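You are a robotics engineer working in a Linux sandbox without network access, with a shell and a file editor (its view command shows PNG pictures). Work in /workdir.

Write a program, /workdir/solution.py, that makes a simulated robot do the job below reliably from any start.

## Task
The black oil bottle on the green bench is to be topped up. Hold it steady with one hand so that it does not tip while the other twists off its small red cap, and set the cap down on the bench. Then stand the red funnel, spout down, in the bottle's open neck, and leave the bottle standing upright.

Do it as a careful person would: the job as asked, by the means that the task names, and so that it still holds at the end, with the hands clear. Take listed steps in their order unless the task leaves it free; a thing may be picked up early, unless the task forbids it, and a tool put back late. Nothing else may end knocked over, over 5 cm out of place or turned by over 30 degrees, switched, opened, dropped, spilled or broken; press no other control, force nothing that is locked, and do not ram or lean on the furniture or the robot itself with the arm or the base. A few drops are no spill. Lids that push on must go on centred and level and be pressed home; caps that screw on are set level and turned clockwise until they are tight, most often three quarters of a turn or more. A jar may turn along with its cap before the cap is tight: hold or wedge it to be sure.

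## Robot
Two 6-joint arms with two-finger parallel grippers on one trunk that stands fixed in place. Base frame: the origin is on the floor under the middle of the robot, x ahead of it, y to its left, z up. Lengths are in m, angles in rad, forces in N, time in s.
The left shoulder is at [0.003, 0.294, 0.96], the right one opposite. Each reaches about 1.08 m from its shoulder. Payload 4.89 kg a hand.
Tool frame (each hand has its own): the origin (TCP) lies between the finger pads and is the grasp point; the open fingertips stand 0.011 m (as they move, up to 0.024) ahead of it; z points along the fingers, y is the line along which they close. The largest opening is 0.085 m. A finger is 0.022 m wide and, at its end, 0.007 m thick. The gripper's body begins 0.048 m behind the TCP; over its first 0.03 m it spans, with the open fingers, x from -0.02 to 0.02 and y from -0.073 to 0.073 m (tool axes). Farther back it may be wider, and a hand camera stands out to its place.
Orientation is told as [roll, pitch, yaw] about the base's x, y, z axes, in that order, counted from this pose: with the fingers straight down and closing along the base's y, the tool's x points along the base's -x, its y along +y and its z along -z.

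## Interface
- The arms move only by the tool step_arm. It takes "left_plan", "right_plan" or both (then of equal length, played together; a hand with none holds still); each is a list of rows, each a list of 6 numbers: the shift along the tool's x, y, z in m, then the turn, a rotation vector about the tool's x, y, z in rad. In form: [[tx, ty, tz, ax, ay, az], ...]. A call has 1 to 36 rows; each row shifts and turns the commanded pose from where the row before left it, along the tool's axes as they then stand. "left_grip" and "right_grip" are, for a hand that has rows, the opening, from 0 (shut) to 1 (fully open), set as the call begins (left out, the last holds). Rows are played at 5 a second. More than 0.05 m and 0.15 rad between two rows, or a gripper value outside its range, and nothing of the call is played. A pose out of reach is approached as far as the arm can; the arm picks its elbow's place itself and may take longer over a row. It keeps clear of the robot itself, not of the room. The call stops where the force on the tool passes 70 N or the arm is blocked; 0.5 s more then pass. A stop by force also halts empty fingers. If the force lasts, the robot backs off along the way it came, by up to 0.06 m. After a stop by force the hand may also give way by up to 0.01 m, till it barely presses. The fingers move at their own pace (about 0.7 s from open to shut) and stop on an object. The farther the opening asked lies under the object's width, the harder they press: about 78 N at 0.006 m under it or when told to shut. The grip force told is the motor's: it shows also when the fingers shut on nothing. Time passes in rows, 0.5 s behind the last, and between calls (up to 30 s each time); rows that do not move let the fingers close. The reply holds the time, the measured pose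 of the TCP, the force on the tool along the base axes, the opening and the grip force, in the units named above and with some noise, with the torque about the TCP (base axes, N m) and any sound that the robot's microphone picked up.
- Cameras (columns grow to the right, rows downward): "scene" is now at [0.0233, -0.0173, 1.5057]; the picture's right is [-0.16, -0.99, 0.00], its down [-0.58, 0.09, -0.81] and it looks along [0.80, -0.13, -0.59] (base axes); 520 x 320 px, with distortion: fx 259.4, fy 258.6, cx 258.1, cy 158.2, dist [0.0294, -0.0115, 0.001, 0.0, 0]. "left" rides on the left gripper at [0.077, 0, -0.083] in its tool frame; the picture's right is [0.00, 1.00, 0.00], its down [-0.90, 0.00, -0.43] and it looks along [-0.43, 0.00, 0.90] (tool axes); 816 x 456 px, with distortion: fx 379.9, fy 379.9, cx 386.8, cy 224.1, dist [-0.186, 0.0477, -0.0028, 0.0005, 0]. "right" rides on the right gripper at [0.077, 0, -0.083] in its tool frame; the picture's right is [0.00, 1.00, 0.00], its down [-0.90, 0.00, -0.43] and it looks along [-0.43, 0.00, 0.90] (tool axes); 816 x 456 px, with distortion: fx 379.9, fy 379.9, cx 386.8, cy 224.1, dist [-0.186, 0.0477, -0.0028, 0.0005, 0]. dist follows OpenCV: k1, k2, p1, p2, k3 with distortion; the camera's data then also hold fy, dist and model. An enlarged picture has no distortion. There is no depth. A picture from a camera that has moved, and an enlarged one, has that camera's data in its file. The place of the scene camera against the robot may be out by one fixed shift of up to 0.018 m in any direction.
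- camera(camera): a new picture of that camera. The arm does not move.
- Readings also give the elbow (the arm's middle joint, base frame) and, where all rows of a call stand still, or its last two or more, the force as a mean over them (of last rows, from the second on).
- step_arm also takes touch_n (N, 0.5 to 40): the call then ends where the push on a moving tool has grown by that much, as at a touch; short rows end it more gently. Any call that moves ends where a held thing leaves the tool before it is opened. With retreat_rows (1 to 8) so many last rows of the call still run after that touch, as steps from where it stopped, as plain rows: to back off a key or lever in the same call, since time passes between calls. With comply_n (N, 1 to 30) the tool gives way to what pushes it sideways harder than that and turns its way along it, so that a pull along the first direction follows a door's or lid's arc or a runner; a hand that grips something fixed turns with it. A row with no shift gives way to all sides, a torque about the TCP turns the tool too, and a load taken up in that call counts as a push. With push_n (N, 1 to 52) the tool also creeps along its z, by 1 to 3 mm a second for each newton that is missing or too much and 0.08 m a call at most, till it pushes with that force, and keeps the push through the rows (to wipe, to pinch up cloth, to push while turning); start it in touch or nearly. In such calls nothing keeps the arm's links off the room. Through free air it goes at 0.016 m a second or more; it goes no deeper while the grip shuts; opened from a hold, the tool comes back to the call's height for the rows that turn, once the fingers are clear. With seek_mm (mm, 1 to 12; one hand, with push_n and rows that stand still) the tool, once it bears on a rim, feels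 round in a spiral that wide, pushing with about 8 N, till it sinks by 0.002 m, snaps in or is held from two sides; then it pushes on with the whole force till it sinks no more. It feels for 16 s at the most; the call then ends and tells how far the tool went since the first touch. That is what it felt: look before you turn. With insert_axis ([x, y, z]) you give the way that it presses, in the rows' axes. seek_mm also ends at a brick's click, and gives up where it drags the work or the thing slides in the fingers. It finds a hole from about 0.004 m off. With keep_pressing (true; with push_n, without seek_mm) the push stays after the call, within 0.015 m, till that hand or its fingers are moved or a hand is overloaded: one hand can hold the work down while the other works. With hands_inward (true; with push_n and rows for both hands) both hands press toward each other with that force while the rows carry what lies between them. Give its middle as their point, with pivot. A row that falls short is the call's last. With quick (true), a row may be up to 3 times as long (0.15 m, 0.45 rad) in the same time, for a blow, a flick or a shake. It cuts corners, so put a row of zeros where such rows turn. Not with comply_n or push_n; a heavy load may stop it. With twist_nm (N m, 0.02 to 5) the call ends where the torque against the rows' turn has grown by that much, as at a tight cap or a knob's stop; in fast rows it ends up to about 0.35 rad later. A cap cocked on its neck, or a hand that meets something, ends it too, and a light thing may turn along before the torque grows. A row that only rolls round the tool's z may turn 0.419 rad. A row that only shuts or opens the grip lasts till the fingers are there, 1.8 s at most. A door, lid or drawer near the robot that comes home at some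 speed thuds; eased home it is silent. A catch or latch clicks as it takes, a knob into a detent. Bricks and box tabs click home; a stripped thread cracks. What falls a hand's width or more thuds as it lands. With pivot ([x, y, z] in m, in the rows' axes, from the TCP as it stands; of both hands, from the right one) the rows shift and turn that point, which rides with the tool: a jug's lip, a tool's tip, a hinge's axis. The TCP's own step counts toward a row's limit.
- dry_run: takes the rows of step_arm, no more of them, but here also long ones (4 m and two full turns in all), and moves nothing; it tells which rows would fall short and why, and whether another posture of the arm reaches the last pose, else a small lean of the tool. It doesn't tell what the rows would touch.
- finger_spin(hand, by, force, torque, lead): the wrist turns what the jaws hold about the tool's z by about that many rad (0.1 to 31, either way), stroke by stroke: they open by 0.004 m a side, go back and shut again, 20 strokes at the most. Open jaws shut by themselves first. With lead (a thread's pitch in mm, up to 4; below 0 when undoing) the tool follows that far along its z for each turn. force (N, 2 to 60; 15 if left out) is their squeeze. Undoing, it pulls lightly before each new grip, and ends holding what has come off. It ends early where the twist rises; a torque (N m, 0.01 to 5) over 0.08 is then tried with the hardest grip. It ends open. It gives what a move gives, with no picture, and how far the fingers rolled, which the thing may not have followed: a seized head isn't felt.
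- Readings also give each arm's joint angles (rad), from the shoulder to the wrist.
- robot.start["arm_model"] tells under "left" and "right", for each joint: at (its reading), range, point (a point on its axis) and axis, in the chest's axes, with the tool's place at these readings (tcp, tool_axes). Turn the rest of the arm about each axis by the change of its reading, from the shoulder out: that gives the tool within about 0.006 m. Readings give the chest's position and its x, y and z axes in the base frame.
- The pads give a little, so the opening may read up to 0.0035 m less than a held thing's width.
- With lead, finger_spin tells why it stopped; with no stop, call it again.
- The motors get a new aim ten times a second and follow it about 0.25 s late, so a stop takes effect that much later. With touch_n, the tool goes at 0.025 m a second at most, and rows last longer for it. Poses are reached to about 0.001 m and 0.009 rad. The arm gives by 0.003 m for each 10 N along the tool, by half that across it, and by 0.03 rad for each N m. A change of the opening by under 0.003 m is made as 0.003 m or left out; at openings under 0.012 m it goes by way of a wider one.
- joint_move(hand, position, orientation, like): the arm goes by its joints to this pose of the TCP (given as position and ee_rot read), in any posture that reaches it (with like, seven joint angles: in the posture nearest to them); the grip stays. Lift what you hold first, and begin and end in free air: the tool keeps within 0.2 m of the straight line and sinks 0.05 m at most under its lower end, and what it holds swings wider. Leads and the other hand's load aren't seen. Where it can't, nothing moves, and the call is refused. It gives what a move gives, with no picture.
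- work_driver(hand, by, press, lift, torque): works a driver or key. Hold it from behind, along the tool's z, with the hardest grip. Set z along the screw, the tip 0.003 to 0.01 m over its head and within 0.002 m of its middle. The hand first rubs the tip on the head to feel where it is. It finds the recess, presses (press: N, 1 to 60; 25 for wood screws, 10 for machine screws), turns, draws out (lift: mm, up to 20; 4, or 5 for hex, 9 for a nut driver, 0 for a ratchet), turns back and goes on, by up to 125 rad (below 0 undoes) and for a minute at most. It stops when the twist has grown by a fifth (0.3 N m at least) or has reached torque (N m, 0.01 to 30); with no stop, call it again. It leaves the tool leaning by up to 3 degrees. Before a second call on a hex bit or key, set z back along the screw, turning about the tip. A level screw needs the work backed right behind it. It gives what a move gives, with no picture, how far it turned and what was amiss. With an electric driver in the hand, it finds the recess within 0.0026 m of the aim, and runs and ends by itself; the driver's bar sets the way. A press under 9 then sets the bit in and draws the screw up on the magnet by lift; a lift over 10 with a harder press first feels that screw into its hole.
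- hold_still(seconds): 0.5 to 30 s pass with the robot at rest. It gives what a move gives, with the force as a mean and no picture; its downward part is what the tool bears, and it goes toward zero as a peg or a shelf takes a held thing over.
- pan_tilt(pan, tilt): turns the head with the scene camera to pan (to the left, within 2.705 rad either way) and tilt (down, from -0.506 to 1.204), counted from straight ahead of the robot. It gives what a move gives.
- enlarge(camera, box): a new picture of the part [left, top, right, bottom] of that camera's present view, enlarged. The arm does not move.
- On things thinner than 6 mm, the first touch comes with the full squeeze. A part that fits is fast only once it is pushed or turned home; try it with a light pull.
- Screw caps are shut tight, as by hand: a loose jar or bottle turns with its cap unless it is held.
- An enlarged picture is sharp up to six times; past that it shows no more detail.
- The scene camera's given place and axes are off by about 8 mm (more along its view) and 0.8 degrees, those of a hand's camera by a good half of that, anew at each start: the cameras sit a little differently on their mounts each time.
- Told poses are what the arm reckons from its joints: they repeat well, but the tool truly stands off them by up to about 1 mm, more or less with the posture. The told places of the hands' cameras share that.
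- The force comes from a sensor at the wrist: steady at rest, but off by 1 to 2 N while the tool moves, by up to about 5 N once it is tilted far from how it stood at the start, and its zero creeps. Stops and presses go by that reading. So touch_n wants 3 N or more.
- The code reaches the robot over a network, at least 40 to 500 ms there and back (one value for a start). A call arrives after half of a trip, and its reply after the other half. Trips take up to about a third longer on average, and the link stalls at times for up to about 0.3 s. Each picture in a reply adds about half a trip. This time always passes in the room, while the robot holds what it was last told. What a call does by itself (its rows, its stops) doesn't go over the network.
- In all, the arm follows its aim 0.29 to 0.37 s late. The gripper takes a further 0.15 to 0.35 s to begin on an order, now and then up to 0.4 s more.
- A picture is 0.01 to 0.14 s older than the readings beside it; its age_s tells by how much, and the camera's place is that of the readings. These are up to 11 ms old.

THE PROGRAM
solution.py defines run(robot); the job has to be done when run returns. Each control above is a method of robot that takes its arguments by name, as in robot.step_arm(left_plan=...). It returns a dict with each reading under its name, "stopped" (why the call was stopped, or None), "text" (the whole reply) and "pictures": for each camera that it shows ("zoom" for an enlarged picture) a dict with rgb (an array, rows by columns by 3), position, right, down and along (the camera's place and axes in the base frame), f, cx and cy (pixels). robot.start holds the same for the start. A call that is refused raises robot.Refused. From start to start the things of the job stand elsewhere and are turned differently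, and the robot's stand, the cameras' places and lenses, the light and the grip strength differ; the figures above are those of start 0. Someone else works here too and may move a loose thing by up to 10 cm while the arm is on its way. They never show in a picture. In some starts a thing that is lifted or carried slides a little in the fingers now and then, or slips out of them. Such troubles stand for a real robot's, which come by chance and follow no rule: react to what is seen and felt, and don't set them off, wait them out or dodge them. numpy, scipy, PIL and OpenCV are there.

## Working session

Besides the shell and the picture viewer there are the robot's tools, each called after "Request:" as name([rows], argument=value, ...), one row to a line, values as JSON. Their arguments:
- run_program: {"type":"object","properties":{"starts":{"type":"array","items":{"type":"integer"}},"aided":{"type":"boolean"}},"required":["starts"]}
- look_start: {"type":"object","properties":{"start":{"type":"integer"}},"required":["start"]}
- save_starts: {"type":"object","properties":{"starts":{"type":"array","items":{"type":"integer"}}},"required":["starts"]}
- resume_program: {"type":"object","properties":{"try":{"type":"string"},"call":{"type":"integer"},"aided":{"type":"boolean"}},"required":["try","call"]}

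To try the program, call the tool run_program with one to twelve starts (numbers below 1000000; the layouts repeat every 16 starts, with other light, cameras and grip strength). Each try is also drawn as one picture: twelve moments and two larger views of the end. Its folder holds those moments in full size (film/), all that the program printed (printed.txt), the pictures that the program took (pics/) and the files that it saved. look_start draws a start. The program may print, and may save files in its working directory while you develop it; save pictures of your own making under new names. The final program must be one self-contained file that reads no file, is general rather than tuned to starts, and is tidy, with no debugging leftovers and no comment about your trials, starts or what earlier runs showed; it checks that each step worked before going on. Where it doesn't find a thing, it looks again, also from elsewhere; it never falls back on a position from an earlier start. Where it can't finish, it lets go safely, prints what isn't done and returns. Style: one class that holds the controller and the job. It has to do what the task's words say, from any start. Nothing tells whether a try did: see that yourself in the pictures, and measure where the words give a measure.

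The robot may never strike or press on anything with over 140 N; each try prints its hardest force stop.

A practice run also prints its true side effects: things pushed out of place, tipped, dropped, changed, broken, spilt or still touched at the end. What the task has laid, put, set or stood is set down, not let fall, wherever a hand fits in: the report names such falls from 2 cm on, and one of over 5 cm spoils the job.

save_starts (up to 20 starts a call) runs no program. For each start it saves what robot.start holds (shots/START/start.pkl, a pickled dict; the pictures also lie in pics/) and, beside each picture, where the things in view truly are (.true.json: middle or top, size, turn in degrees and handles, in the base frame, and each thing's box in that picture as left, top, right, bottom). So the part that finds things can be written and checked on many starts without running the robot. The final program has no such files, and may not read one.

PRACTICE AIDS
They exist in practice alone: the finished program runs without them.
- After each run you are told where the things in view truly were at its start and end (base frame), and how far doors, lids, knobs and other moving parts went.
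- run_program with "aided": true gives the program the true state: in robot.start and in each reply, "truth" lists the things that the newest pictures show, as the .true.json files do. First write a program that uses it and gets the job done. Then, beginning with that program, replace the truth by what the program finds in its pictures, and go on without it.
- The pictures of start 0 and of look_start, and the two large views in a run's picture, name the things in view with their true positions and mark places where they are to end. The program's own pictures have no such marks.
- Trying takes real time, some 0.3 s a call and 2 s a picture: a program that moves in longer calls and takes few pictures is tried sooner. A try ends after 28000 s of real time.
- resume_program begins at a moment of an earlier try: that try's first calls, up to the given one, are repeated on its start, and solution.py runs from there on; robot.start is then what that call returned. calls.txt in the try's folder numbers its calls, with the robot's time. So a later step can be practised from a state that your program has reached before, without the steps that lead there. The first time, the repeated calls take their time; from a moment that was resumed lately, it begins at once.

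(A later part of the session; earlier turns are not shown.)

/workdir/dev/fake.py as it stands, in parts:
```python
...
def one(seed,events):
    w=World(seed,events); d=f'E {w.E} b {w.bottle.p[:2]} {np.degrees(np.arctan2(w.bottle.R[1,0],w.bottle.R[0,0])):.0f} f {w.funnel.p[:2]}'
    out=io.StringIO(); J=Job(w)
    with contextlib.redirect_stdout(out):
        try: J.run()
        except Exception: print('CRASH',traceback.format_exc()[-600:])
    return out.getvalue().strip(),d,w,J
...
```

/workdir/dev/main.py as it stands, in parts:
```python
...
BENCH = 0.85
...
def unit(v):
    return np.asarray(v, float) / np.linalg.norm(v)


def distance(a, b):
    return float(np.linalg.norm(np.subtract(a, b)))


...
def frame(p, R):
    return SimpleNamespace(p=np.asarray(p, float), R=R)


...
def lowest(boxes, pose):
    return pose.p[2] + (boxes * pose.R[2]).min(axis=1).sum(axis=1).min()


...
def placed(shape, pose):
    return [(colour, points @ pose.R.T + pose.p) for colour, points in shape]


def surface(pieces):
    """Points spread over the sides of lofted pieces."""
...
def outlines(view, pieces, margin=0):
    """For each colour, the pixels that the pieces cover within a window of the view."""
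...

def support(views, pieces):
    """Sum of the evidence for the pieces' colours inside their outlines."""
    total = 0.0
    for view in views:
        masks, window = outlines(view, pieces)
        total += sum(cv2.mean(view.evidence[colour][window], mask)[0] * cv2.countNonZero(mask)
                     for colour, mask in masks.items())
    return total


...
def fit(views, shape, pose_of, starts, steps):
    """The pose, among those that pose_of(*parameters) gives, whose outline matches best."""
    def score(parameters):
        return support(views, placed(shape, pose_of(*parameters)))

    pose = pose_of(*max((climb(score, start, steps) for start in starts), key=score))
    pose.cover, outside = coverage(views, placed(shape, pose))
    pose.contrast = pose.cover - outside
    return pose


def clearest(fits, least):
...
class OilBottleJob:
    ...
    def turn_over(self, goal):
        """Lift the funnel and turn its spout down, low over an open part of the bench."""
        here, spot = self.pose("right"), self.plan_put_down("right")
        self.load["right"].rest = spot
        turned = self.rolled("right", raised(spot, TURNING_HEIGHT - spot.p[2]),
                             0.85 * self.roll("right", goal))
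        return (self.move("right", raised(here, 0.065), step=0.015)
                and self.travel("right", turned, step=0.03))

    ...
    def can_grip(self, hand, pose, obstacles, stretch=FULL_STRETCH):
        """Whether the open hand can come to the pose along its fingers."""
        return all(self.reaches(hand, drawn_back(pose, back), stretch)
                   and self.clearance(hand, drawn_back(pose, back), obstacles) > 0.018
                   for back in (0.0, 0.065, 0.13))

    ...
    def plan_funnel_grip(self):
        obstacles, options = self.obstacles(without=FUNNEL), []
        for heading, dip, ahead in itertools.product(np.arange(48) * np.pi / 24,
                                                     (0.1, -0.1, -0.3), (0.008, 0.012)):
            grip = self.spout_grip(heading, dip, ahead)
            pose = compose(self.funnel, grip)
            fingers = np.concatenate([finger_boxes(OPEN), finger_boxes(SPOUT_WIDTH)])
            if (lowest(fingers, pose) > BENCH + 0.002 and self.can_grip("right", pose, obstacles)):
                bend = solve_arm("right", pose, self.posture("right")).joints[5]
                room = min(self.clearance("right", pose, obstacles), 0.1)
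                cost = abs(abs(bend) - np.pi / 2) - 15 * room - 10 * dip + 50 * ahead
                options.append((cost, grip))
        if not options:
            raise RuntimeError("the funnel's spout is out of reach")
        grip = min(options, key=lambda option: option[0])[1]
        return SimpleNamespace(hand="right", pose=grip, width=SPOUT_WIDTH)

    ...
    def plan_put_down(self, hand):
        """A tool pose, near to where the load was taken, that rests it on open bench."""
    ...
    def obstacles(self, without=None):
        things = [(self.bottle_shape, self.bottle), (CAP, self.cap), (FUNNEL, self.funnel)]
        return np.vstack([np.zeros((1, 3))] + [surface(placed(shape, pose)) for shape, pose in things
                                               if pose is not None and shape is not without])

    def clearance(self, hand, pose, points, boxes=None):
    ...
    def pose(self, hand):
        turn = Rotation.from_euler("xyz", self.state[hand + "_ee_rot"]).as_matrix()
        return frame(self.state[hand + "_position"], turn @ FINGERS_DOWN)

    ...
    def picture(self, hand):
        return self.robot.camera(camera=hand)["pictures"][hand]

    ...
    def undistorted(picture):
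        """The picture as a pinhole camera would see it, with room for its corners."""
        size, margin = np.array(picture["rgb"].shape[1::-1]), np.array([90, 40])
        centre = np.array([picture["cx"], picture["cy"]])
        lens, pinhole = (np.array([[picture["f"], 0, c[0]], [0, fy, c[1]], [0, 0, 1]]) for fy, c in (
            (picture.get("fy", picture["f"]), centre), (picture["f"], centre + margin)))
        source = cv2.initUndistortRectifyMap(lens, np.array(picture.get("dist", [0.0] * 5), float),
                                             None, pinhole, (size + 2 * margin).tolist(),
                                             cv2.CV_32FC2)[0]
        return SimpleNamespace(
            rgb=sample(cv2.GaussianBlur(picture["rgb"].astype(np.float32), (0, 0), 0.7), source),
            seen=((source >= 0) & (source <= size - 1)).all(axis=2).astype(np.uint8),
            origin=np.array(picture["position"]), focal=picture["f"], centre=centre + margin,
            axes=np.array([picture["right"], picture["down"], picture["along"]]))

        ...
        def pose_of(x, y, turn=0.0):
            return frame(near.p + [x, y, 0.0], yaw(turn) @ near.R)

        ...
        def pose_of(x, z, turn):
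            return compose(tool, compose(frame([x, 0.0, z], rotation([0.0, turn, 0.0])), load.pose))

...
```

```bash
cd /workdir && python3 - <<'E'
s=open('dev/main.py').read()
def rep(a,b):
    global s
    assert s.count(a)==1,(s.count(a),a)
    s=s.replace(a,b)
rep('''def support(views, pieces):
    """Sum of the evidence for the pieces' colours inside their outlines."""
    total = 0.0
    for view in views:
        masks, window = outlines(view, pieces)
        total += sum(cv2.mean(view.evidence[colour][window], mask)[0] * cv2.countNonZero(mask)
                     for colour, mask in masks.items())
    return total
''','''def support(view, pieces):
    """Sum of the evidence for the pieces' colours inside their outlines."""
    masks, window = outlines(view, pieces)
    return sum(cv2.mean(view.evidence[colour][window], mask)[0] * cv2.countNonZero(mask)
               for colour, mask in masks.items())
''')
rep('''    """The pose, among those that pose_of(*parameters) gives, whose outline matches best."""
    def score(parameters):
        return support(views, placed(shape, pose_of(*parameters)))
''','''    """The pose, among those that pose_of(*parameters) gives, whose outline matches best.

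    Each view counts by its distance, so that a close one does not drown out a far one.
    """
    middle = np.vstack([points for _, points in placed(shape, pose_of(*starts[0]))]).mean(axis=0)

    def score(parameters):
        pieces = placed(shape, pose_of(*parameters))
        return sum(distance(view.origin, middle) * support(view, pieces) for view in views)
''')
rep('''        here, spot = self.pose("right"), self.plan_put_down("right")
        self.load["right"].rest = spot
''','''        here, load = self.pose("right"), self.load["right"]
        load.rest.p[1] = max(load.rest.p[1], self.bottle.p[1] - 0.35)
        spot = load.rest = self.plan_put_down("right")
''')
rep('''        """Lift the funnel and turn its spout down, low over an open part of the bench."""''','''        """Lift the funnel and turn its spout down, low over open bench near the bottle."""''')
rep('''        return np.vstack([np.zeros((1, 3))] + [surface(placed(shape, pose)) for shape, pose in things
                                               if pose is not None and shape is not without])
''','''        return np.vstack([surface(placed(shape, pose)) for shape, pose in things
                          if pose is not None and shape is not without])
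''')
rep('''        lens, pinhole = (np.array([[picture["f"], 0, c[0]], [0, fy, c[1]], [0, 0, 1]]) for fy, c in (
            (picture.get("fy", picture["f"]), centre), (picture["f"], centre + margin)))
''','''        lens = np.diag([picture["f"], picture.get("fy", picture["f"]), 1.0])
        pinhole = np.diag([picture["f"], picture["f"], 1.0])
        lens[:2, 2], pinhole[:2, 2] = centre, centre + margin
''')
rep('''            if (lowest(fingers, pose) > BENCH + 0.002 and self.can_grip("right", pose, obstacles)):''','''            if lowest(fingers, pose) > BENCH + 0.002 and self.can_grip("right", pose, obstacles):''')
open('dev/main.py','w').write(s)
E
grep -n "obstacles(" dev/main.py; grep -n "def unit\|unit(" dev/main.py; sed -n 1,200p dev/fake.py
```

```text
568:        if self.clearance(hand, here, self.obstacles()) < 0.06:
670:        obstacles = self.obstacles(without=CAP)
684:        obstacles, options = self.obstacles(without=FUNNEL), []
730:        rest, obstacles = self.load[hand].rest, self.obstacles()
757:    def obstacles(self, without=None):
837:        obstacles = np.vstack([self.obstacles()] + [box_points(box, self.pose(OTHER[hand]), 4)
54:def unit(v):
# kinematic fuzzing of the planners: perfect perception, scripted moves and drops
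import sys,time,collections,io,contextlib,traceback; sys.path.insert(0,'dev')
from main import *
np.set_printoptions(precision=3,suppress=True,linewidth=170)
class World:
    class Refused(Exception): pass
    def __init__(s,seed,events):
        s.r=r=np.random.default_rng(seed); s.E=r.choice([.65,.7,.75]); s.events=events
        s.bottle=standing(s.E+r.uniform(.06,.2),r.uniform(0,.37),r.uniform(-3.14,3.14))
        while True:
            s.funnel=standing(s.E+r.uniform(.08,.215),r.uniform(-.3,-.04))
            if distance(s.funnel.p,s.bottle.p)>.19: break
        s.cap=None; s.P={'left':frame([.364,.136,1.264],FINGERS_DOWN),'right':frame([.369,-.123,1.322],FINGERS_DOWN)}
        s.post={'left':1,'right':1}; s.g={'left':OPEN,'right':OPEN}; s.held={'left':None,'right':None}; s.t=0; s.near=1; s.log=[]
        s.mover=r.choice(['bottle','funnel','open']) if 'move' in events else None; s.drop='drop' in events; s.capdrop='cap' in events
        s.start=s.reply(); s.start['pictures']={'left':None,'right':None}
    def reply(s,stopped=None):
        d={'stopped':stopped,'text':'','t':s.t}
        for h in HANDS:
            with warnings.catch_warnings():
                warnings.simplefilter('ignore'); d[h+'_ee_rot']=Rotation.from_matrix(s.P[h].R@FINGERS_DOWN).as_euler('xyz')
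            d[h+'_position']=s.P[h].p.copy(); d[h+'_finger_gap']=s.g[h]; d[h+'_grasp_force']=60 if s.held[h] else 0; d[h+'_joint angles']=solve_arm(h,s.P[h],s.post[h]).joints
        return d
    def free(s,p,others):
        return s.E+.06<p[0]<s.E+.22 and all(o is None or distance(p[:2],o.p[:2])>d for o,d in others)
    def shove(s,name):
        th=getattr(s,name); other=s.funnel if name=='bottle' else s.bottle
        for _ in range(50):
            a=s.r.uniform(0,6.28); p=th.p+s.r.uniform(.04,.1)*np.array([np.cos(a),np.sin(a),0])
            if s.free(p,[(other,.16),(s.cap,.09)]): setattr(s,name,frame(p,th.R)); s.log.append(f'{name} moved to {p[:2]}'); return
    def step_arm(s,**k):
        h='left' if 'left_plan' in k else 'right'; rows=np.array(k[h+'_plan']); assert 1<=len(rows)<=36,len(rows)
        assert np.linalg.norm(rows[:,:3],axis=1).max()<=.05 and np.linalg.norm(rows[:,3:],axis=1).max()<=.15,(np.linalg.norm(rows[:,:3],axis=1).max(),np.linalg.norm(rows[:,3:],axis=1).max())
        s.t+=len(rows)*.2+1
        if h+'_grip' in k: s.grip(h,k[h+'_grip']*OPEN)
        for row in rows:
            P=compose(s.P[h],frame(row[:3],rotation(row[3:]))); a=solve_arm(h,P,s.post[h]); q=a.joints
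            if a.stretch>.816 or not -1.152<q[4]<4.765 or abs(q[6])>3.054 or abs(q[5])>2.65 or abs(q[6]-solve_arm(h,s.P[h],s.post[h]).joints[6])>2:
                s.log.append(f'short {h} {P.p} {np.array(q)} {a.stretch:.3f}'); return s.reply()
            if s.held[h]:
                name,rel=s.held[h]; new=compose(P,rel)
                if name!='oncap':
                    low=min(p[:,2].min() for _,p in placed({'bottle':BODY,'cap':CAP,'funnel':FUNNEL}[name],new))
                    if 'touch_n' in k and low<BENCH+(.0009 if name=='bottle' else 0) and row[:3]@s.P[h].R[2]<0: return s.reply('touch')
                    setattr(s,name,new)
                if name=='funnel' and s.drop and P.p[2]>.97 and s.r.random()<.04 or name=='cap' and s.capdrop and s.r.random()<.1:
                    s.held[h]=None; s.g[h]=0; s.drop=s.capdrop=False
                    for _ in range(500):
                        p=P.p+[*s.r.normal(0,.07,2),0]
                        if s.free(p,[(s.bottle,.16 if name=='funnel' else .07),(s.cap if name=='funnel' else s.funnel,.1)]): break
                    setattr(s,name,lying(p[0],p[1],s.r.uniform(0,6.28)) if name=='funnel' else standing(*p[:2])); s.log.append(f'{name} dropped at {p[:2]} {getattr(s,name).R[:,2]}'); return s.reply('left the tool')
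            s.P[h]=P
            if s.mover in('bottle','funnel') and distance(P.p,getattr(s,s.mover).p+.1*UP)<.2: s.shove(s.mover); s.mover=None
            if s.mover=='open' and s.held['right'] and s.held['right'][0]=='funnel' and distance(P.p,s.bottle.p+.22*UP)<.2: s.shove('bottle'); s.mover=None
        return s.reply()
    def grip(s,h,g):
        P=s.P[h]; opts=[('funnel',.018,distance(P.p,drawn_back(s.funnel,-SPOUT_GRIP).p)<.02),('bottle',.055,distance(P.p,s.bottle.p+.11*UP)<.05),
            ('bottle',.039,s.cap is None and distance(P.p,s.bottle.p+.217*UP)<.012 and P.R[2,2]>-.9),('cap',.039,s.cap is not None and distance(P.p,s.cap.p+.022*UP)<.02)]
        if s.held[h] and g>s.g[h]:
            name=s.held[h][0]; s.held[h]=None
            if name=='funnel' and s.funnel.R[2,2]<-.9:
                off=distance(drawn_back(s.funnel,-.125).p[:2],s.bottle.p[:2]); assert off<.009,off; s.funnel=seated(s.bottle)
        elif not s.held[h]:
            for name,w,near in opts:
                if near and g<w<=s.g[h]: s.held[h]=(name,compose(inverse(P),getattr(s,name))); s.g[h]=w; return
        if not s.held[h]: s.g[h]=g
    def finger_spin(s,hand,**k):
        s.P[hand]=raised(s.P[hand],.008); s.cap=raised(standing(*s.bottle.p[:2]),CAP_SEAT+.008); s.held[hand]=('cap',compose(inverse(s.P[hand]),s.cap)); s.g[hand]=.039; s.t+=25
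        P=s.P[hand]; q=solve_arm(hand,P,1).joints[6]; s.P[hand]=frame(P.p,P.R@yaw(q-s.r.uniform(-2.9,2.9))); s.held[hand]=('cap',compose(inverse(s.P[hand]),s.cap))
        return s.reply('off')
    def joint_move(s,hand,position,orientation,like):
        s.P[hand]=frame(position,Rotation.from_euler('xyz',orientation).as_matrix()@FINGERS_DOWN); s.post[hand]=1 if like[5]>0 else -1; return s.reply()
    def dry_run(s,**k): return {'text':''}
def cp(p): return frame(p.p.copy(),p.R.copy())
class Job(OilBottleJob):
    def picture(s,h): return None
    def calibrate(s,*a): pass
    def view(s,h): return SimpleNamespace(colours={'red':np.zeros((9,9))})
    def fit_bottle(s,*a): s.bottle=cp(s.robot.bottle); return s.bottle
    def find_bottle(s,v): return s.fit_bottle()
    def find_funnel(s,v): return cp(s.robot.funnel)
    def find_cap(s,v): return cp(s.robot.cap)
    def track_cap(s): s.cap=cp(s.robot.cap); return s.cap
    def track_funnel(s): s.funnel=cp(s.robot.funnel); return s.funnel
    def centre_on_cap(s): s.measured_foot=s.bottle.p; return s.robot.cap is None
    def track_insertion(s,b):
        if not s.laden('right'): return False
        s.load['right'].pose=s.robot.held['right'][1]; s.fit_bottle(); return True
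    def map_bench(s,v):
        x,y=np.meshgrid(BENCH_X,BENCH_Y,indexing='ij'); E=s.robot.E; bare=(x>E)&(x<E+.26)&(y>-.55)&(y<.72)
        if s.robot.cap is not None: bare&=np.hypot(x-s.robot.cap.p[0],y-s.robot.cap.p[1])>.025
        s.room=cv2.distanceTransform(bare.astype(np.uint8),cv2.DIST_L2,5)*.005
def one(seed,events):
    w=World(seed,events); d=f'E {w.E} b {w.bottle.p[:2]} {np.degrees(np.arctan2(w.bottle.R[1,0],w.bottle.R[0,0])):.0f} f {w.funnel.p[:2]}'
    out=io.StringIO(); J=Job(w)
    with contextlib.redirect_stdout(out):
        try: J.run()
        except Exception: print('CRASH',traceback.format_exc()[-600:])
    return out.getvalue().strip(),d,w,J
if __name__=='__main__':
    a,b=int(sys.argv[1]),int(sys.argv[2]); ev=sys.argv[3:]; C=collections.Counter(); T=[]
    for seed in range(a,b):
        o,d,w,J=one(seed,ev); C[o[:110]]+=1; T.append(w.t)
        if not o.startswith('Done') or any('short' in l for l in w.log): print(seed,d,'|',o[-150:],'|',w.log[-3:],'b',w.bottle.p[:2],flush=True)
    print(C,np.percentile(T,[50,90,100]))
```

```bash
cd /workdir && python3 - <<'E'
s=open('dev/main.py').read()
def rep(a,b):
    global s
    assert s.count(a)==1,(s.count(a),a)
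    s=s.replace(a,b)
rep('''        return np.vstack([surface(placed(shape, pose)) for shape, pose in things
                          if pose is not None and shape is not without])
''','''        points = [surface(placed(shape, pose)) for shape, pose in things
                  if pose is not None and shape is not without]
        return np.vstack(points or [np.zeros(3)])
''')
rep('''def unit(v):
    return np.asarray(v, float) / np.linalg.norm(v)


''','')
rep('''        load.rest.p[1] = max(load.rest.p[1], self.bottle.p[1] - 0.35)
''','''        load.rest = frame(np.maximum(here.p, [0.0, self.bottle.p[1] - 0.35, 0.0]), here.R)
''')
open('dev/main.py','w').write(s)
E
grep -n "unit(" dev/*.py | head; awk 'length > 100 {print FNR": "length}' dev/main.py; (python3 dev/fake.py 0 40 > /tmp/f1.txt & python3 dev/fake.py 40 80 drop > /tmp/f2.txt; wait); cat /tmp/f1.txt /tmp/f2.txt | cut -c1-330
```

```text
dev/cal.py:16:    return dict(v,position=np.array([0.0773,0,-0.0833]),right=np.array([0,1.,0]),along=unit([-0.4305,0,0.9026]),down=unit([-0.9026,0,-0.4305]))
dev/e3.py:19:    R=aim(np.radians(-60),np.radians(45),np.pi); b.go('left',np.r_[B[:2],1.09]-0.22*unit([0.35,-0.8,-0.35]),R)
dev/e3.py:26:    b.go('right',N-0.12*unit(np.r_[z[:2],0]),Rf,v=0.015); b.shot('right'); b.shot('left'); tr(b)
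dev/lib.py:4:def unit(v): v=np.asarray(v,float); return v/np.linalg.norm(v)
dev/main_v1.py:52:def unit(v):
dev/main_v2.py:54:def unit(v):
dev/main_v3.py:54:def unit(v):
dev/prof.py:6:    d=np.r_[c[:2]-p['position'][:2],0]; d=unit(d) if az is None else np.array([np.cos(az),np.sin(az),0]); r=np.array([d[1],-d[0],0])
Counter({'Done: the cap is on the bench and the funnel stands in the upright bottle.': 40}) [155.   163.64 169.2 ]
42 E 0.65 b [0.771 0.318] 71 f [ 0.743 -0.046] | Not done: stand the funnel in the neck (the funnel's spout is out of reach). | ['funnel dropped at [0.853 0.13 ] [-0.693  0.612 -0.38 ]'] b [0.751 0.318]
44 E 0.75 b [0.846 0.15 ] 169 f [ 0.852 -0.077] | Not done: stand the funnel in the neck (the funnel's spout is out of reach). | ['funnel dropped at [ 0.874 -0.021] [ 0.39   0.839 -0.38 ]'] b [0.826 0.23 ]
45 E 0.75 b [0.884 0.283] 112 f [ 0.899 -0.097] | Not done: stand the funnel in the neck (the funnel's spout is out of reach). | ['funnel dropped at [0.897 0.027] [ 0.657  0.651 -0.38 ]'] b [0.824 0.223]
51 E 0.7 b [0.803 0.094] -100 f [ 0.886 -0.244] | Not done: stand the funnel in the neck (the funnel's spout is out of reach). | ['funnel dropped at [ 0.816 -0.135] [ 0.707  0.596 -0.38 ]'] b [0.783 0.094]
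58 E 0.7 b [0.883 0.09 ] -105 f [ 0.894 -0.263] | Not done: stand the funnel in the neck (the funnel's spout is out of reach). | ['funnel dropped at [ 0.842 -0.088] [ 0.525  0.761 -0.38 ]'] b [0.793 0.13 ]
59 E 0.75 b [0.926 0.043] -44 f [ 0.855 -0.258] | Not done: stand the funnel in the neck (the funnel's spout is out of reach). | ['funnel dropped at [ 0.886 -0.241] [ 0.529  0.759 -0.38 ]'] b [0.826 0.223]
60 E 0.65 b [0.714 0.02 ] 176 f [ 0.847 -0.157] | Not done: stand the funnel in the neck (the funnel's spout is out of reach). | ['funnel dropped at [ 0.859 -0.16 ] [ 0.925  0.007 -0.38 ]'] b [0.744 0.02 ]
61 E 0.7 b [0.868 0.248] 75 f [ 0.839 -0.041] | Not done: stand the funnel in the neck (the funnel's spout is out of reach). | ['funnel dropped at [ 0.839 -0.081] [ 0.908 -0.175 -0.38 ]'] b [0.828 0.228]
62 E 0.7 b [0.865 0.289] -76 f [ 0.874 -0.059] | Not done: stand the funnel in the neck (the funnel's spout is out of reach). | ['funnel dropped at [ 0.79  -0.087] [ 0.68   0.627 -0.38 ]'] b [0.805 0.229]
70 E 0.7 b [0.861 0.119] 167 f [ 0.88  -0.181] | Not done: stand the funnel in the neck (the funnel's spout is out of reach). | ['funnel dropped at [ 0.891 -0.076] [ 0.445  0.811 -0.38 ]'] b [0.801 0.139]
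74 E 0.65 b [0.783 0.25 ] 61 f [ 0.806 -0.164] | Not done: stand the funnel in the neck (the funnel's spout is out of reach). | ['funnel dropped at [ 0.823 -0.131] [ 0.745  0.548 -0.38 ]'] b [0.783 0.25 ]
75 E 0.7 b [0.781 0.246] 66 f [ 0.906 -0.105] | Not done: stand the funnel in the neck (the funnel's spout is out of reach). | ['funnel dropped at [ 0.841 -0.205] [ 0.916  0.131 -0.38 ]'] b [0.781 0.246]
77 E 0.65 b [0.787 0.09 ] -60 f [ 0.773 -0.199] | Not done: stand the funnel in the neck (the funnel's spout is out of reach). | ['funnel dropped at [ 0.858 -0.089] [ 0.904  0.197 -0.38 ]'] b [0.777 0.09 ]
79 E 0.65 b [0.72  0.342] -167 f [ 0.742 -0.267] | Not done: stand the funnel in the neck (the funnel's spout is out of reach). | ['funnel dropped at [0.78  0.036] [ 0.539  0.752 -0.38 ]'] b [0.74  0.322]
Counter({'Done: the cap is on the bench and the funnel stands in the upright bottle.': 26, "Not done: stand the funnel in the neck (the funnel's spout is out of reach).": 14}) [172.8  200.22 205.2 ]
```

```bash
cd /workdir && cp dev/main.py dev/main_v4.py && cat dev/main.py dev/wrap.py > solution.py
```

```text
(no output)
```

Request:
run_program(starts=[112,113,114,115,116,117,118,119,120,121,122,123])

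```text
start 112: the program ran to its end; ended at 189 s after 126 calls; force stops 0; side effects: none; picture: runs/034_start112/film.png
truly, at the start (base frame, m): way oil bottle middle [0.859, 0.113, 0.961], turned -140.0 degrees; funnel middle [0.856, -0.252, 0.912], turned 109.0 degrees
truly, at the end (base frame, m): way oil bottle middle [0.795, 0.133, 0.961], turned -133.0 degrees; funnel middle [0.804, 0.129, 1.077], turned -23.0 degrees
Done: the cap is on the bench and the funnel stands in the upright bottle.

start 113: the program ran to its end; ended at 180 s after 118 calls; force stops 0; side effects: none; picture: runs/034_start113/film.png
truly, at the start (base frame, m): way oil bottle middle [0.769, 0.174, 0.961], turned -153.0 degrees; funnel middle [0.84, -0.201, 0.912], turned -94.0 degrees; lid middle [0.769, 0.174, 1.065], turned -153.0 degrees
truly, at the end (base frame, m): way oil bottle middle [0.768, 0.175, 0.961], turned -153.0 degrees; funnel middle [0.773, 0.183, 1.076], turned 57.0 degrees
truly, parts that move: tapping fixture clamp arm turns from 0 (shut) to 85 (open) degrees: 85 at the start, 85 to 85 on the way, 85 at the end; tapping fixture toggle clamp turns from 0 (shut) to 85 (open) degrees: 85 at the start, 85 to 85 on the way, 85 at the end
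Done: the cap is on the bench and the funnel stands in the upright bottle.

start 114: the program ran to its end; ended at 188 s after 123 calls; force stops 0; side effects: none; picture: runs/034_start114/film.png
truly, at the start (base frame, m): way oil bottle middle [0.835, 0.134, 0.961], turned 179.0 degrees; funnel middle [0.769, -0.233, 0.912], turned 58.0 degrees
truly, at the end (base frame, m): way oil bottle middle [0.805, 0.152, 0.961], turned -169.0 degrees; funnel middle [0.815, 0.152, 1.078], turned -4.0 degrees
truly, parts that move: tapping slide slides from 0 (shut) to 63 (open) mm: 0 at the start, 0 to 0 on the way, 0 at the end
Done: the cap is on the bench and the funnel stands in the upright bottle.

start 115: the program ran to its end; ended at 174 s after 123 calls; force stops 0; side effects: none; picture: runs/034_start115/film.png
truly, at the start (base frame, m): way oil bottle middle [0.95, 0.07, 0.961], turned -135.0 degrees; funnel middle [0.842, -0.092, 0.912], turned 171.0 degrees
truly, at the end (base frame, m): way oil bottle middle [0.82, 0.17, 0.961], turned -135.0 degrees; funnel middle [0.821, 0.161, 1.077], turned -86.0 degrees
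truly, parts that move: tapping fixture clamp arm turns from 0 (shut) to 85 (open) degrees: 85 at the start, 85 to 85 on the way, 85 at the end; tapping fixture toggle clamp turns from 0 (shut) to 85 (open) degrees: 85 at the start, 85 to 85 on the way, 85 at the end; tapping slide slides from 0 (shut) to 63 (open) mm: 0 at the start, 0 to 0 on the way, 0 at the end
Done: the cap is on the bench and the funnel stands in the upright bottle.

start 116: the program ran to its end; ended at 202 s after 140 calls; force stops 0; side effects: none; picture: runs/034_start116/film.png
truly, at the start (base frame, m): way oil bottle middle [0.808, 0.342, 0.961], turned -85.0 degrees; funnel middle [0.739, -0.12, 0.912], turned -122.0 degrees
truly, at the end (base frame, m): way oil bottle middle [0.741, 0.313, 0.961], turned -102.0 degrees; funnel middle [0.732, 0.309, 1.078], turned -156.0 degrees
truly, parts that move: press ram slides from 0 (shut) to 70 (open) mm: -0 at the start, -0 to -0 on the way, -0 at the end
Done: the cap is on the bench and the funnel stands in the upright bottle.

start 117: the program ran to its end; ended at 181 s after 116 calls; force stops 0; side effects: none; picture: runs/034_start117/film.png
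truly, at the start (base frame, m): way oil bottle middle [0.857, 0.298, 0.961], turned 127.0 degrees; funnel middle [0.792, -0.041, 0.912], turned 98.0 degrees
truly, at the end (base frame, m): way oil bottle middle [0.799, 0.246, 0.961], turned -168.0 degrees; funnel middle [0.808, 0.242, 1.076], turned -16.0 degrees
Done: the cap is on the bench and the funnel stands in the upright bottle.

start 118: the program ran to its end; ended at 202 s after 136 calls; force stops 0; side effects: none; picture: runs/034_start118/film.png
truly, at the start (base frame, m): way oil bottle middle [0.771, 0.233, 0.961], turned 15.0 degrees; funnel middle [0.831, -0.177, 0.912], turned -128.0 degrees
truly, at the end (base frame, m): way oil bottle middle [0.772, 0.231, 0.961], turned 13.0 degrees; funnel middle [0.766, 0.238, 1.077], turned 130.0 degrees
truly, parts that move: marker power switch turns from 0 (shut) to 90 (open) degrees: 0 at the start, 0 to 0 on the way, 0 at the end; marker start button slides from 0 (shut) to 3 (open) mm: -0 at the start, -0 to -0 on the way, -0 at the end; marker head slides from 0 (shut) to 95 (open) mm: 0 at the start, 0 to 0 on the way, 0 at the end
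Done: the cap is on the bench and the funnel stands in the upright bottle.

start 119: the program ran to its end; ended at 185 s after 122 calls; force stops 0; side effects: none; picture: runs/034_start119/film.png
truly, at the start (base frame, m): way oil bottle middle [0.879, 0.368, 0.961], turned 21.0 degrees; funnel middle [0.824, -0.22, 0.912], turned 157.0 degrees
truly, at the end (base frame, m): way oil bottle middle [0.786, 0.287, 0.961], turned 25.0 degrees; funnel middle [0.786, 0.278, 1.076], turned -88.0 degrees
Done: the cap is on the bench and the funnel stands in the upright bottle.

start 120: the program ran to its end; ended at 182 s after 99 calls; force stops 0; side effects: none; picture: runs/034_start120/film.png
truly, at the start (base frame, m): way oil bottle middle [0.823, 0.001, 0.961], turned 66.0 degrees; funnel middle [0.883, -0.296, 0.912], turned -167.0 degrees
truly, at the end (base frame, m): way oil bottle middle [0.824, 0.221, 0.961], turned 66.0 degrees; funnel middle [0.815, 0.224, 1.077], turned 160.0 degrees
Done: the cap is on the bench and the funnel stands in the upright bottle.

start 121: the program ran to its end; ended at 149 s after 94 calls; force stops 0; side effects: none; picture: runs/034_start121/film.png
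truly, at the start (base frame, m): way oil bottle middle [0.843, 0.122, 0.961], turned 42.0 degrees; funnel middle [0.899, -0.243, 0.912], turned 127.0 degrees
truly, at the end (base frame, m): way oil bottle middle [0.803, 0.164, 0.961], turned 55.0 degrees; funnel middle [0.807, 0.156, 1.077], turned -64.0 degrees
Done: the cap is on the bench and the funnel stands in the upright bottle.

start 122: the program ran to its end; ended at 195 s after 123 calls; force stops 0; side effects: none; picture: runs/034_start122/film.png
truly, at the start (base frame, m): way oil bottle middle [0.789, 0.069, 0.961], turned 106.0 degrees; funnel middle [0.964, -0.041, 0.912], turned 67.0 degrees; lid middle [0.789, 0.069, 1.065], turned 106.0 degrees
truly, at the end (base frame, m): way oil bottle middle [0.778, 0.087, 0.961], turned 67.0 degrees; funnel middle [0.787, 0.083, 1.077], turned -25.0 degrees
truly, parts that move: tapping fixture toggle clamp turns from 0 (shut) to 85 (open) degrees: 85 at the start, 85 to 85 on the way, 85 at the end; tapping fixture clamp arm turns from 0 (shut) to 85 (open) degrees: 85 at the start, 85 to 85 on the way, 85 at the end; tapping slide slides from 0 (shut) to 63 (open) mm: 0 at the start, 0 to 0 on the way, 0 at the end; tapping crank turns from 0 (shut) to 360 (open) degrees: 0 at the start, 0 to 0 on the way, 0 at the end
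Done: the cap is on the bench and the funnel stands in the upright bottle.

start 123: the program ran to its end; ended at 150 s after 94 calls; force stops 0; side effects: none; picture: runs/034_start123/film.png
truly, at the start (base frame, m): way oil bottle middle [0.806, 0.085, 0.961], turned 4.0 degrees; funnel middle [0.794, -0.25, 0.912], turned 97.0 degrees
truly, at the end (base frame, m): way oil bottle middle [0.777, 0.104, 0.961], turned 3.0 degrees; funnel middle [0.786, 0.1, 1.076], turned -27.0 degrees
Done: the cap is on the bench and the funnel stands in the upright bottle.
```

```bash
cd /workdir && python3 dev/summ.py 034; grep -h "close_in -> False" -B1 runs/034_start*/log.txt | grep -v "^--" | cut -c1-140; cmp <(cat dev/main.py dev/wrap.py) solution.py && echo same
```

```text
start112 b 0.61 0.61 f 0.79 seat 0.94 cap 0.94 ['20.7'] carry 1 noinsert@72
start113 b 0.61 0.69 f 0.86 seat 0.90 cap 0.91 ['19.7'] carry 0 DROP@65 travelF@65 noinsert@65
start114 b 0.64 0.59 f 0.88 seat 0.95 cap 0.89 ['20.3'] carry 1 moved@76
start115 b 0.66 0.66 f 0.87 seat 0.95 cap 0.93 ['20.1'] carry 1 moved@76
start116 b 0.58 0.66 f 0.89 seat 0.90 cap 0.92 ['18.8'] carry 1 moved@21 moved@36
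start117 b 0.55 0.67 f 0.84 seat 0.89 cap 0.93 ['20.8'] carry 2 
start118 b 0.72 0.67 f 0.87 seat 0.94 cap 0.92 ['20.'] carry 0 DROP@63 travelF@63 DROP@87 travelF@87
start119 b 0.70 0.65 f 0.83 seat 0.95 cap 0.92 ['20.1'] carry 1 moved@76
start120 b 0.60 0.64 f 0.84 seat 0.98 cap 0.94 ['20.8'] carry 1 find_bottleNone@93
start121 b 0.51 0.59 f 0.80 seat 0.96 cap 0.92 ['20.3'] carry 1 
start122 b 0.55 0.62 f 0.72 seat 0.92 cap 0.94 ['20.3'] carry 1 moved@76
start123 b 0.59 0.60 f 0.89 seat 0.96 cap 0.93 ['20.4'] carry 1 
 76  125.4    track_funnel -> [ 0.765 -0.293  0.85 ] c=0.94/0.98
 76  125.4   close_in -> False
 76  117.4    track_funnel -> [ 0.882 -0.125  0.85 ] c=0.87/0.92
 76  117.4   close_in -> False
 21   23.8    track_bottle -> [0.815 0.346 0.85 ] c=0.74/0.79
 21   23.8   close_in -> False
 36   41.3    track_bottle -> [0.815 0.346 0.85 ] c=0.76/0.80
 36   41.3   close_in -> False
 76  126.2    track_funnel -> [ 0.854 -0.18   0.85 ] c=0.83/0.94
 76  126.2   close_in -> False
 76  125.5    track_funnel -> [0.971 0.007 0.85 ] c=0.72/0.79
 76  125.5   close_in -> False
same
```

Request:
run_program(starts=[124,125,126,127,128,129,130,131,132,133,134,135])

```text
start 124: the program ran to its end; ended at 196 s after 111 calls; force stops 0; side effects: none; picture: runs/035_start124/film.png
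truly, at the start (base frame, m): way oil bottle middle [0.868, 0.068, 0.961], turned 170.0 degrees; funnel middle [0.822, -0.076, 0.912], turned -52.0 degrees
truly, at the end (base frame, m): way oil bottle middle [0.788, 0.107, 0.961], turned -167.0 degrees; funnel middle [0.779, 0.112, 1.077], turned 146.0 degrees
truly, parts that move: tapping fixture clamp arm turns from 0 (shut) to 85 (open) degrees: 85 at the start, 85 to 85 on the way, 85 at the end; tapping fixture toggle clamp turns from 0 (shut) to 85 (open) degrees: 85 at the start, 85 to 85 on the way, 85 at the end; tapping slide slides from 0 (shut) to 63 (open) mm: 0 at the start, 0 to 0 on the way, 0 at the end
Done: the cap is on the bench and the funnel stands in the upright bottle.

start 125: the program ran to its end; ended at 169 s after 93 calls; force stops 0; side effects: none; picture: runs/035_start125/film.png
truly, at the start (base frame, m): way oil bottle middle [0.829, 0.052, 0.961], turned -113.0 degrees; funnel middle [0.9, -0.222, 0.912], turned -97.0 degrees
truly, at the end (base frame, m): way oil bottle middle [0.768, 0.074, 0.961], turned -113.0 degrees; funnel middle [0.767, 0.083, 1.076], turned 101.0 degrees
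truly, parts that move: tapping fixture toggle clamp turns from 0 (shut) to 85 (open) degrees: 85 at the start, 85 to 85 on the way, 85 at the end; tapping fixture clamp arm turns from 0 (shut) to 85 (open) degrees: 85 at the start, 85 to 85 on the way, 85 at the end
Done: the cap is on the bench and the funnel stands in the upright bottle.

start 126: the program ran to its end; ended at 204 s after 122 calls; force stops 0; side effects: none; picture: runs/035_start126/film.png
truly, at the start (base frame, m): way oil bottle middle [0.785, 0.316, 0.961], turned 83.0 degrees; funnel middle [0.822, -0.121, 0.912], turned -12.0 degrees; lid middle [0.785, 0.316, 1.065], turned 83.0 degrees
truly, at the end (base frame, m): way oil bottle middle [0.815, 0.238, 0.961], turned 69.0 degrees; funnel middle [0.82, 0.247, 1.077], turned 58.0 degrees
Done: the cap is on the bench and the funnel stands in the upright bottle.

start 127: the program ran to its end; ended at 154 s after 87 calls; force stops 0; side effects: none; picture: runs/035_start127/film.png
truly, at the start (base frame, m): way oil bottle middle [0.769, 0.306, 0.961], turned -123.0 degrees; funnel middle [0.839, -0.296, 0.912], turned -76.0 degrees; lid middle [0.769, 0.306, 1.065], turned -123.0 degrees
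truly, at the end (base frame, m): way oil bottle middle [0.772, 0.304, 0.961], turned -127.0 degrees; funnel middle [0.764, 0.31, 1.078], turned 144.0 degrees
truly, parts that move: tapping fixture clamp arm turns from 0 (shut) to 85 (open) degrees: 85 at the start, 85 to 85 on the way, 85 at the end
Done: the cap is on the bench and the funnel stands in the upright bottle.

start 128: the program ran to its end; ended at 170 s after 94 calls; force stops 0; side effects: none; picture: runs/035_start128/film.png
truly, at the start (base frame, m): way oil bottle middle [0.859, 0.113, 0.961], turned -140.0 degrees; funnel middle [0.856, -0.252, 0.912], turned 109.0 degrees
truly, at the end (base frame, m): way oil bottle middle [0.788, 0.114, 0.961], turned -138.0 degrees; funnel middle [0.797, 0.109, 1.078], turned -33.0 degrees
Done: the cap is on the bench and the funnel stands in the upright bottle.

start 129: the program ran to its end; ended at 179 s after 88 calls; force stops 0; side effects: none; picture: runs/035_start129/film.png
truly, at the start (base frame, m): way oil bottle middle [0.769, 0.174, 0.961], turned -153.0 degrees; funnel middle [0.84, -0.201, 0.912], turned -94.0 degrees
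truly, at the end (base frame, m): way oil bottle middle [0.769, 0.172, 0.961], turned -154.0 degrees; funnel middle [0.76, 0.169, 1.077], turned -157.0 degrees
Done: the cap is on the bench and the funnel stands in the upright bottle.

start 130: the program ran to its end; ended at 172 s after 110 calls; force stops 0; side effects: none; picture: runs/035_start130/film.png
truly, at the start (base frame, m): way oil bottle middle [0.835, 0.134, 0.961], turned 179.0 degrees; funnel middle [0.769, -0.233, 0.912], turned 58.0 degrees
truly, at the end (base frame, m): way oil bottle middle [0.804, 0.152, 0.961], turned -170.0 degrees; funnel middle [0.814, 0.156, 1.078], turned 17.0 degrees
truly, parts that move: tapping slide slides from 0 (shut) to 63 (open) mm: 0 at the start, 0 to 0 on the way, 0 at the end
Done: the cap is on the bench and the funnel stands in the upright bottle.

start 131: the program ran to its end; ended at 210 s after 110 calls; force stops 0; side effects: way oil bottle was pushed out of place; picture: runs/035_start131/film.png
truly, at the start (base frame, m): way oil bottle middle [0.95, 0.07, 0.961], turned -135.0 degrees; funnel middle [0.842, -0.092, 0.912], turned 171.0 degrees
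truly, at the end (base frame, m): way oil bottle middle [0.819, 0.231, 0.961], turned -119.0 degrees; funnel middle [0.819, 0.222, 1.076], turned -91.0 degrees
truly, parts that move: tapping slide slides from 0 (shut) to 63 (open) mm: 0 at the start, 0 to 0 on the way, 0 at the end; tapping crank turns from 0 (shut) to 360 (open) degrees: 0 at the start, 0 to 0 on the way, 0 at the end; tapping fixture clamp arm turns from 0 (shut) to 85 (open) degrees: 85 at the start, 85 to 85 on the way, 85 at the end; tapping fixture toggle clamp turns from 0 (shut) to 85 (open) degrees: 85 at the start, 85 to 85 on the way, 85 at the end
Done: the cap is on the bench and the funnel stands in the upright bottle.

start 132: the program ran to its end; ended at 184 s after 122 calls; force stops 0; side effects: none; picture: runs/035_start132/film.png
truly, at the start (base frame, m): way oil bottle middle [0.808, 0.342, 0.961], turned -85.0 degrees; funnel middle [0.739, -0.12, 0.912], turned -122.0 degrees
truly, at the end (base frame, m): way oil bottle middle [0.739, 0.326, 0.961], turned -103.0 degrees; funnel middle [0.729, 0.322, 1.079], turned -151.0 degrees
truly, parts that move: press ram slides from 0 (shut) to 70 (open) mm: -0 at the start, -0 to -0 on the way, -0 at the end
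Done: the cap is on the bench and the funnel stands in the upright bottle.

start 133: the program ran to its end; ended at 183 s after 124 calls; force stops 0; side effects: none; picture: runs/035_start133/film.png
truly, at the start (base frame, m): way oil bottle middle [0.857, 0.298, 0.961], turned 128.0 degrees; funnel middle [0.792, -0.041, 0.912], turned 98.0 degrees
truly, at the end (base frame, m): way oil bottle middle [0.813, 0.26, 0.961], turned -157.0 degrees; funnel middle [0.823, 0.259, 1.077], turned -9.0 degrees
truly, parts that move: tapping fixture toggle clamp turns from 0 (shut) to 85 (open) degrees: 85 at the start, 85 to 85 on the way, 85 at the end; tapping fixture clamp arm turns from 0 (shut) to 85 (open) degrees: 85 at the start, 85 to 85 on the way, 85 at the end; tapping slide slides from 0 (shut) to 63 (open) mm: 0 at the start, 0 to 0 on the way, 0 at the end; tapping crank turns from 0 (shut) to 360 (open) degrees: 0 at the start, 0 to 0 on the way, 0 at the end
Done: the cap is on the bench and the funnel stands in the upright bottle.

start 134: the program ran to its end; ended at 135 s after 88 calls; force stops 0; side effects: none; picture: runs/035_start134/film.png
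truly, at the start (base frame, m): way oil bottle middle [0.771, 0.233, 0.961], turned 15.0 degrees; funnel middle [0.831, -0.177, 0.912], turned -128.0 degrees
truly, at the end (base frame, m): way oil bottle middle [0.771, 0.234, 0.961], turned 16.0 degrees; funnel middle [0.763, 0.227, 1.079], turned -141.0 degrees
Done: the cap is on the bench and the funnel stands in the upright bottle.

start 135: the program ran to its end; ended at 160 s after 110 calls; force stops 0; side effects: none; picture: runs/035_start135/film.png
truly, at the start (base frame, m): way oil bottle middle [0.879, 0.368, 0.961], turned 21.0 degrees; funnel middle [0.824, -0.22, 0.912], turned 157.0 degrees
truly, at the end (base frame, m): way oil bottle middle [0.797, 0.285, 0.961], turned 31.0 degrees; funnel middle [0.799, 0.276, 1.077], turned -74.0 degrees
Done: the cap is on the bench and the funnel stands in the upright bottle.
```

```bash
cd /workdir && python3 dev/summ.py 035; sed -n 7,75p runs/035_start131/log.txt | cut -c1-200
```

```text
start124 b 0.62 0.69 f 0.76 seat 0.97 cap 0.94 ['20.9'] carry 1 
start125 b 0.67 0.72 f 0.84 seat 0.94 cap 0.93 ['20.2'] carry 1 
start126 b 0.56 0.61 f 0.92 seat 0.93 cap 0.94 ['20.9'] carry 1 moved@76
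start127 b 0.56 0.67 f 0.74 seat 0.92 cap 0.94 ['20.4'] carry 0 
start128 b 0.71 0.72 f 0.90 seat 0.95 cap 0.92 ['20.4'] carry 1 
start129 b 0.62 0.66 f 0.87 seat 0.96 cap 0.94 ['21.'] carry 0 
start130 b 0.65 0.73 f 0.87 seat 0.95 cap 0.92 ['20.1'] carry 1 
start131 b 0.58 0.70 f 0.82 seat 0.94 cap 0.94 ['20.1'] carry 1 
start132 b 0.60 0.68 f 0.84 seat 0.96 cap 0.95 ['20.5'] carry 1 moved@76
start133 b 0.55 0.60 f 0.86 seat 0.88 cap 0.91 ['20.8'] carry 1 moved@78
start134 b 0.61 0.56 f 0.82 seat 0.89 cap 0.93 ['20.3'] carry 0 
start135 b 0.55 0.58 f 0.81 seat 0.91 cap 0.95 ['19.7'] carry 1 
  8   14.7   calibrate -> left [-1.881 -2.45   4.671]
  9   14.7   calibrate -> right [-0.584 -0.464 -0.689]
  9   14.7   survey
 11   14.7    find_bottle -> [0.956 0.069 0.85 ] c=0.58/0.64
 11   14.7    find_funnel -> [ 0.853 -0.094  0.85 ] c=0.86/0.90
 11   14.7  hold_bottle
 11   14.7   set_posture right -1
 11   14.7   plan_bottle -> (left [0.    0.    0.217] hd -120 dip 29, (-0.130, 0.160, 0.220))
 11   14.7   close_in left [0.    0.    0.217] hd -120 dip 29 .. [0.956 0.069 0.85 ] hd 0 dip -90
 13   23.5    travel -> True left [0.935 0.181 1.129] hd -79 dip 29 q [-0.12  0.91  0.    0.62  1.64  0.5  -1.45]
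 15   23.5    track_bottle -> [0.951 0.066 0.85 ] c=0.77/0.80
 18   26.5    track_bottle -> [0.95  0.066 0.85 ] c=0.76/0.85
 21   29.7    track_bottle -> [0.951 0.069 0.85 ] c=0.70/0.84
 22   32.3   close_in -> True
 23   34.1   . step_arm left grip 44 [0.951 0.07  1.067] gap 0.0444 0.1 F [-0.4, -1.7, -1.1]  
 24   36.7   . step_arm left grip 30 [0.951 0.07  1.068] gap 0.0388 69.3 F [-2.8, -2.1, 1.5]  
 24   36.7   carry_bottle left (-0.130, 0.160, 0.220)
 27   44.5     . step_arm left  [0.819 0.23  1.068] gap 0.0388 70.1 F [-0.4, -2.2, -6.1] stopped in row 5 (left hand): the force on the tool changed by as much as was asked 
 27   44.5    follow -> SHORT left by [-0.2  0.4  4.2] rot 0.00
 27   44.5   carry_bottle -> True
 28   46.2   . step_arm left grip 51 [0.82  0.23  1.068] gap 0.0512 0.0 F [-0.2, -1.3, -0.6]  
 29   48.0   . step_arm left grip 85 [0.82  0.23  1.068] gap 0.0852 0.1 F [-0.4, -1.3, -0.7]  
 30   50.3   survey
 32   54.7    travel -> True left [0.552 0.24  1.351] hd -6 dip 68 q [ 0.09 -0.08  0.    1.24  1.54  1.57 -0.01]
 34   54.7    find_bottle -> [0.826 0.23  0.85 ] c=0.61/0.69
 34   54.7    find_funnel -> [ 0.853 -0.094  0.85 ] c=0.90/0.93
 34   54.7   plan_bottle -> (right [-0.02  0.    0.1 ] hd 0 dip -0, None)
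 34   54.7   close_in right [-0.02  0.    0.1 ] hd 0 dip -0 .. [0.826 0.23  0.85 ] hd 0 dip -90
 36   62.2    travel -> True right [0.738 0.108 0.95 ] hd 54 dip -0 q [ 0.34  0.76  0.    1.41  0.6  -0.97  0.  ]
 38   62.2    track_bottle -> [0.82 0.23 0.85] c=0.75/0.82
 41   65.1    track_bottle -> [0.821 0.23  0.85 ] c=0.76/0.85
 44   68.0    track_bottle -> [0.816 0.228 0.85 ] c=0.76/0.84
 45   70.5   close_in -> True
 46   72.2   . step_arm right grip 61 [0.807 0.209 0.95 ] gap 0.0612 0.1 F [4.6, -3.8, -0.2]  
 47   74.7   . step_arm right grip 47 [0.808 0.209 0.95 ] gap 0.0544 67.1 F [5.1, -6.4, -0.5]  
 47   74.7  twist_cap_off
 49   77.8   travel -> True left [0.816 0.228 1.117] hd -14 dip 90 q [ 0.08  0.74  0.    0.62  1.35  1.57 -0.17]
 50   77.8   centre_on_cap -> [0.817 0.232 0.85 ] 
 51   81.1    . step_arm left  [0.817 0.232 1.074] gap 0.0852 0.0 F [0.2, 0.3, 0.8]  
 52   81.1   centre_on_cap -> [0.818 0.231 0.85 ] 
 53   83.2    . step_arm left  [0.818 0.231 1.074] gap 0.0852 0.0 F [0.1, -0.1, 0.3]  
 54  108.7   . finger_spin left  [0.819 0.23  1.083] gap 0.0388 70.6 F [0.1, 0.2, -0.1] it has come off its thread and is still held 
 55  111.1    . step_arm left  [0.819 0.23  1.118] gap 0.0388 70.8 F [0.1, 0.6, 0.0]  
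 55  111.1  set_cap_down
 55  111.1   put_down left
 55  111.1    plan_put_down -> [0.839 0.41  0.872] hd 0 dip 90
 57  115.5    travel -> True left [0.839 0.41  0.917] hd 0 dip 90 q [-0.16  0.75  0.    1.1   1.85  1.57  2.38]
 58  119.2     . step_arm left  [0.839 0.41  0.873] gap 0.0388 70.5 F [0.9, 0.2, 1.6] stopped in row 14 (left hand): the force on the tool changed by as much as was asked 
 58  119.2    follow -> SHORT left by [-0.1  0.4 20.1] rot 0.00
 59  120.8    . step_arm left grip 47 [0.839 0.41  0.873] gap 0.0476 0.0 F [0.1, 0.0, 0.7]  
 60  122.7    . step_arm left grip 85 [0.839 0.41  0.873] gap 0.0852 0.1 F [0.2, 0.1, 0.5]  
 61  125.1   put_down -> True
 62  127.0   . step_arm right grip 85 [0.807 0.209 0.95 ] gap 0.0848 0.0 F [4.0, -4.2, -0.1]  
 64  129.3   track_cap -> [0.84  0.413 0.85 ] 0.94 
 64  129.3  seat_funnel
 64  129.3   survey
 66  134.2    travel -> True right [ 0.488 -0.246  1.294] hd 6 dip 27 q [ 0.08 -0.24  0.    1.49 -0.79 -1.55 -0.01]
 68  140.0    travel -> True left [0.552 0.24  1.351] hd -6 dip 68 q [ 0.09 -0.08  0.    1.25  1.54  1.57 -0.  ]
 70  140.0    find_bottle -> [0.821 0.231 0.85 ] c=0.64/0.67
 70  140.0    find_funnel -> [ 0.854 -0.094  0.85 ] c=0.89/0.93
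 70  140.0   set_posture right -1
 70  140.0   plan_funnel_grip -> right [-0.008 -0.002  0.09 ] hd 15 dip 6
 70  140.0   watch_neck [0.818 0.223 1.087] hd 57 dip -6
 72  145.0    travel -> True left [0.673 0.29  1.295] hd -33 dip 60 q [-0.14  0.05  0.    1.31  1.78  1.24 -0.64]
 73  145.0   watch_neck -> ..
 73  145.0   close_in right [-0.008 -0.002  0.09 ] hd 15 dip 6 .. [ 0.854 -0.094  0.85 ] hd 0 dip -90
 75  150.0    travel -> True right [ 0.721 -0.13   0.953] hd 15 dip 6 q [ 0.21  0.46  0.    1.86  0.65 -1.52 -0.01]
 76  150.0    track_funnel -> [ 0.853 -0.094  0.85 ] c=0.82/0.92
 78  152.3    track_funnel -> [ 0.853 -0.094  0.85 ] c=0.91/0.97
```

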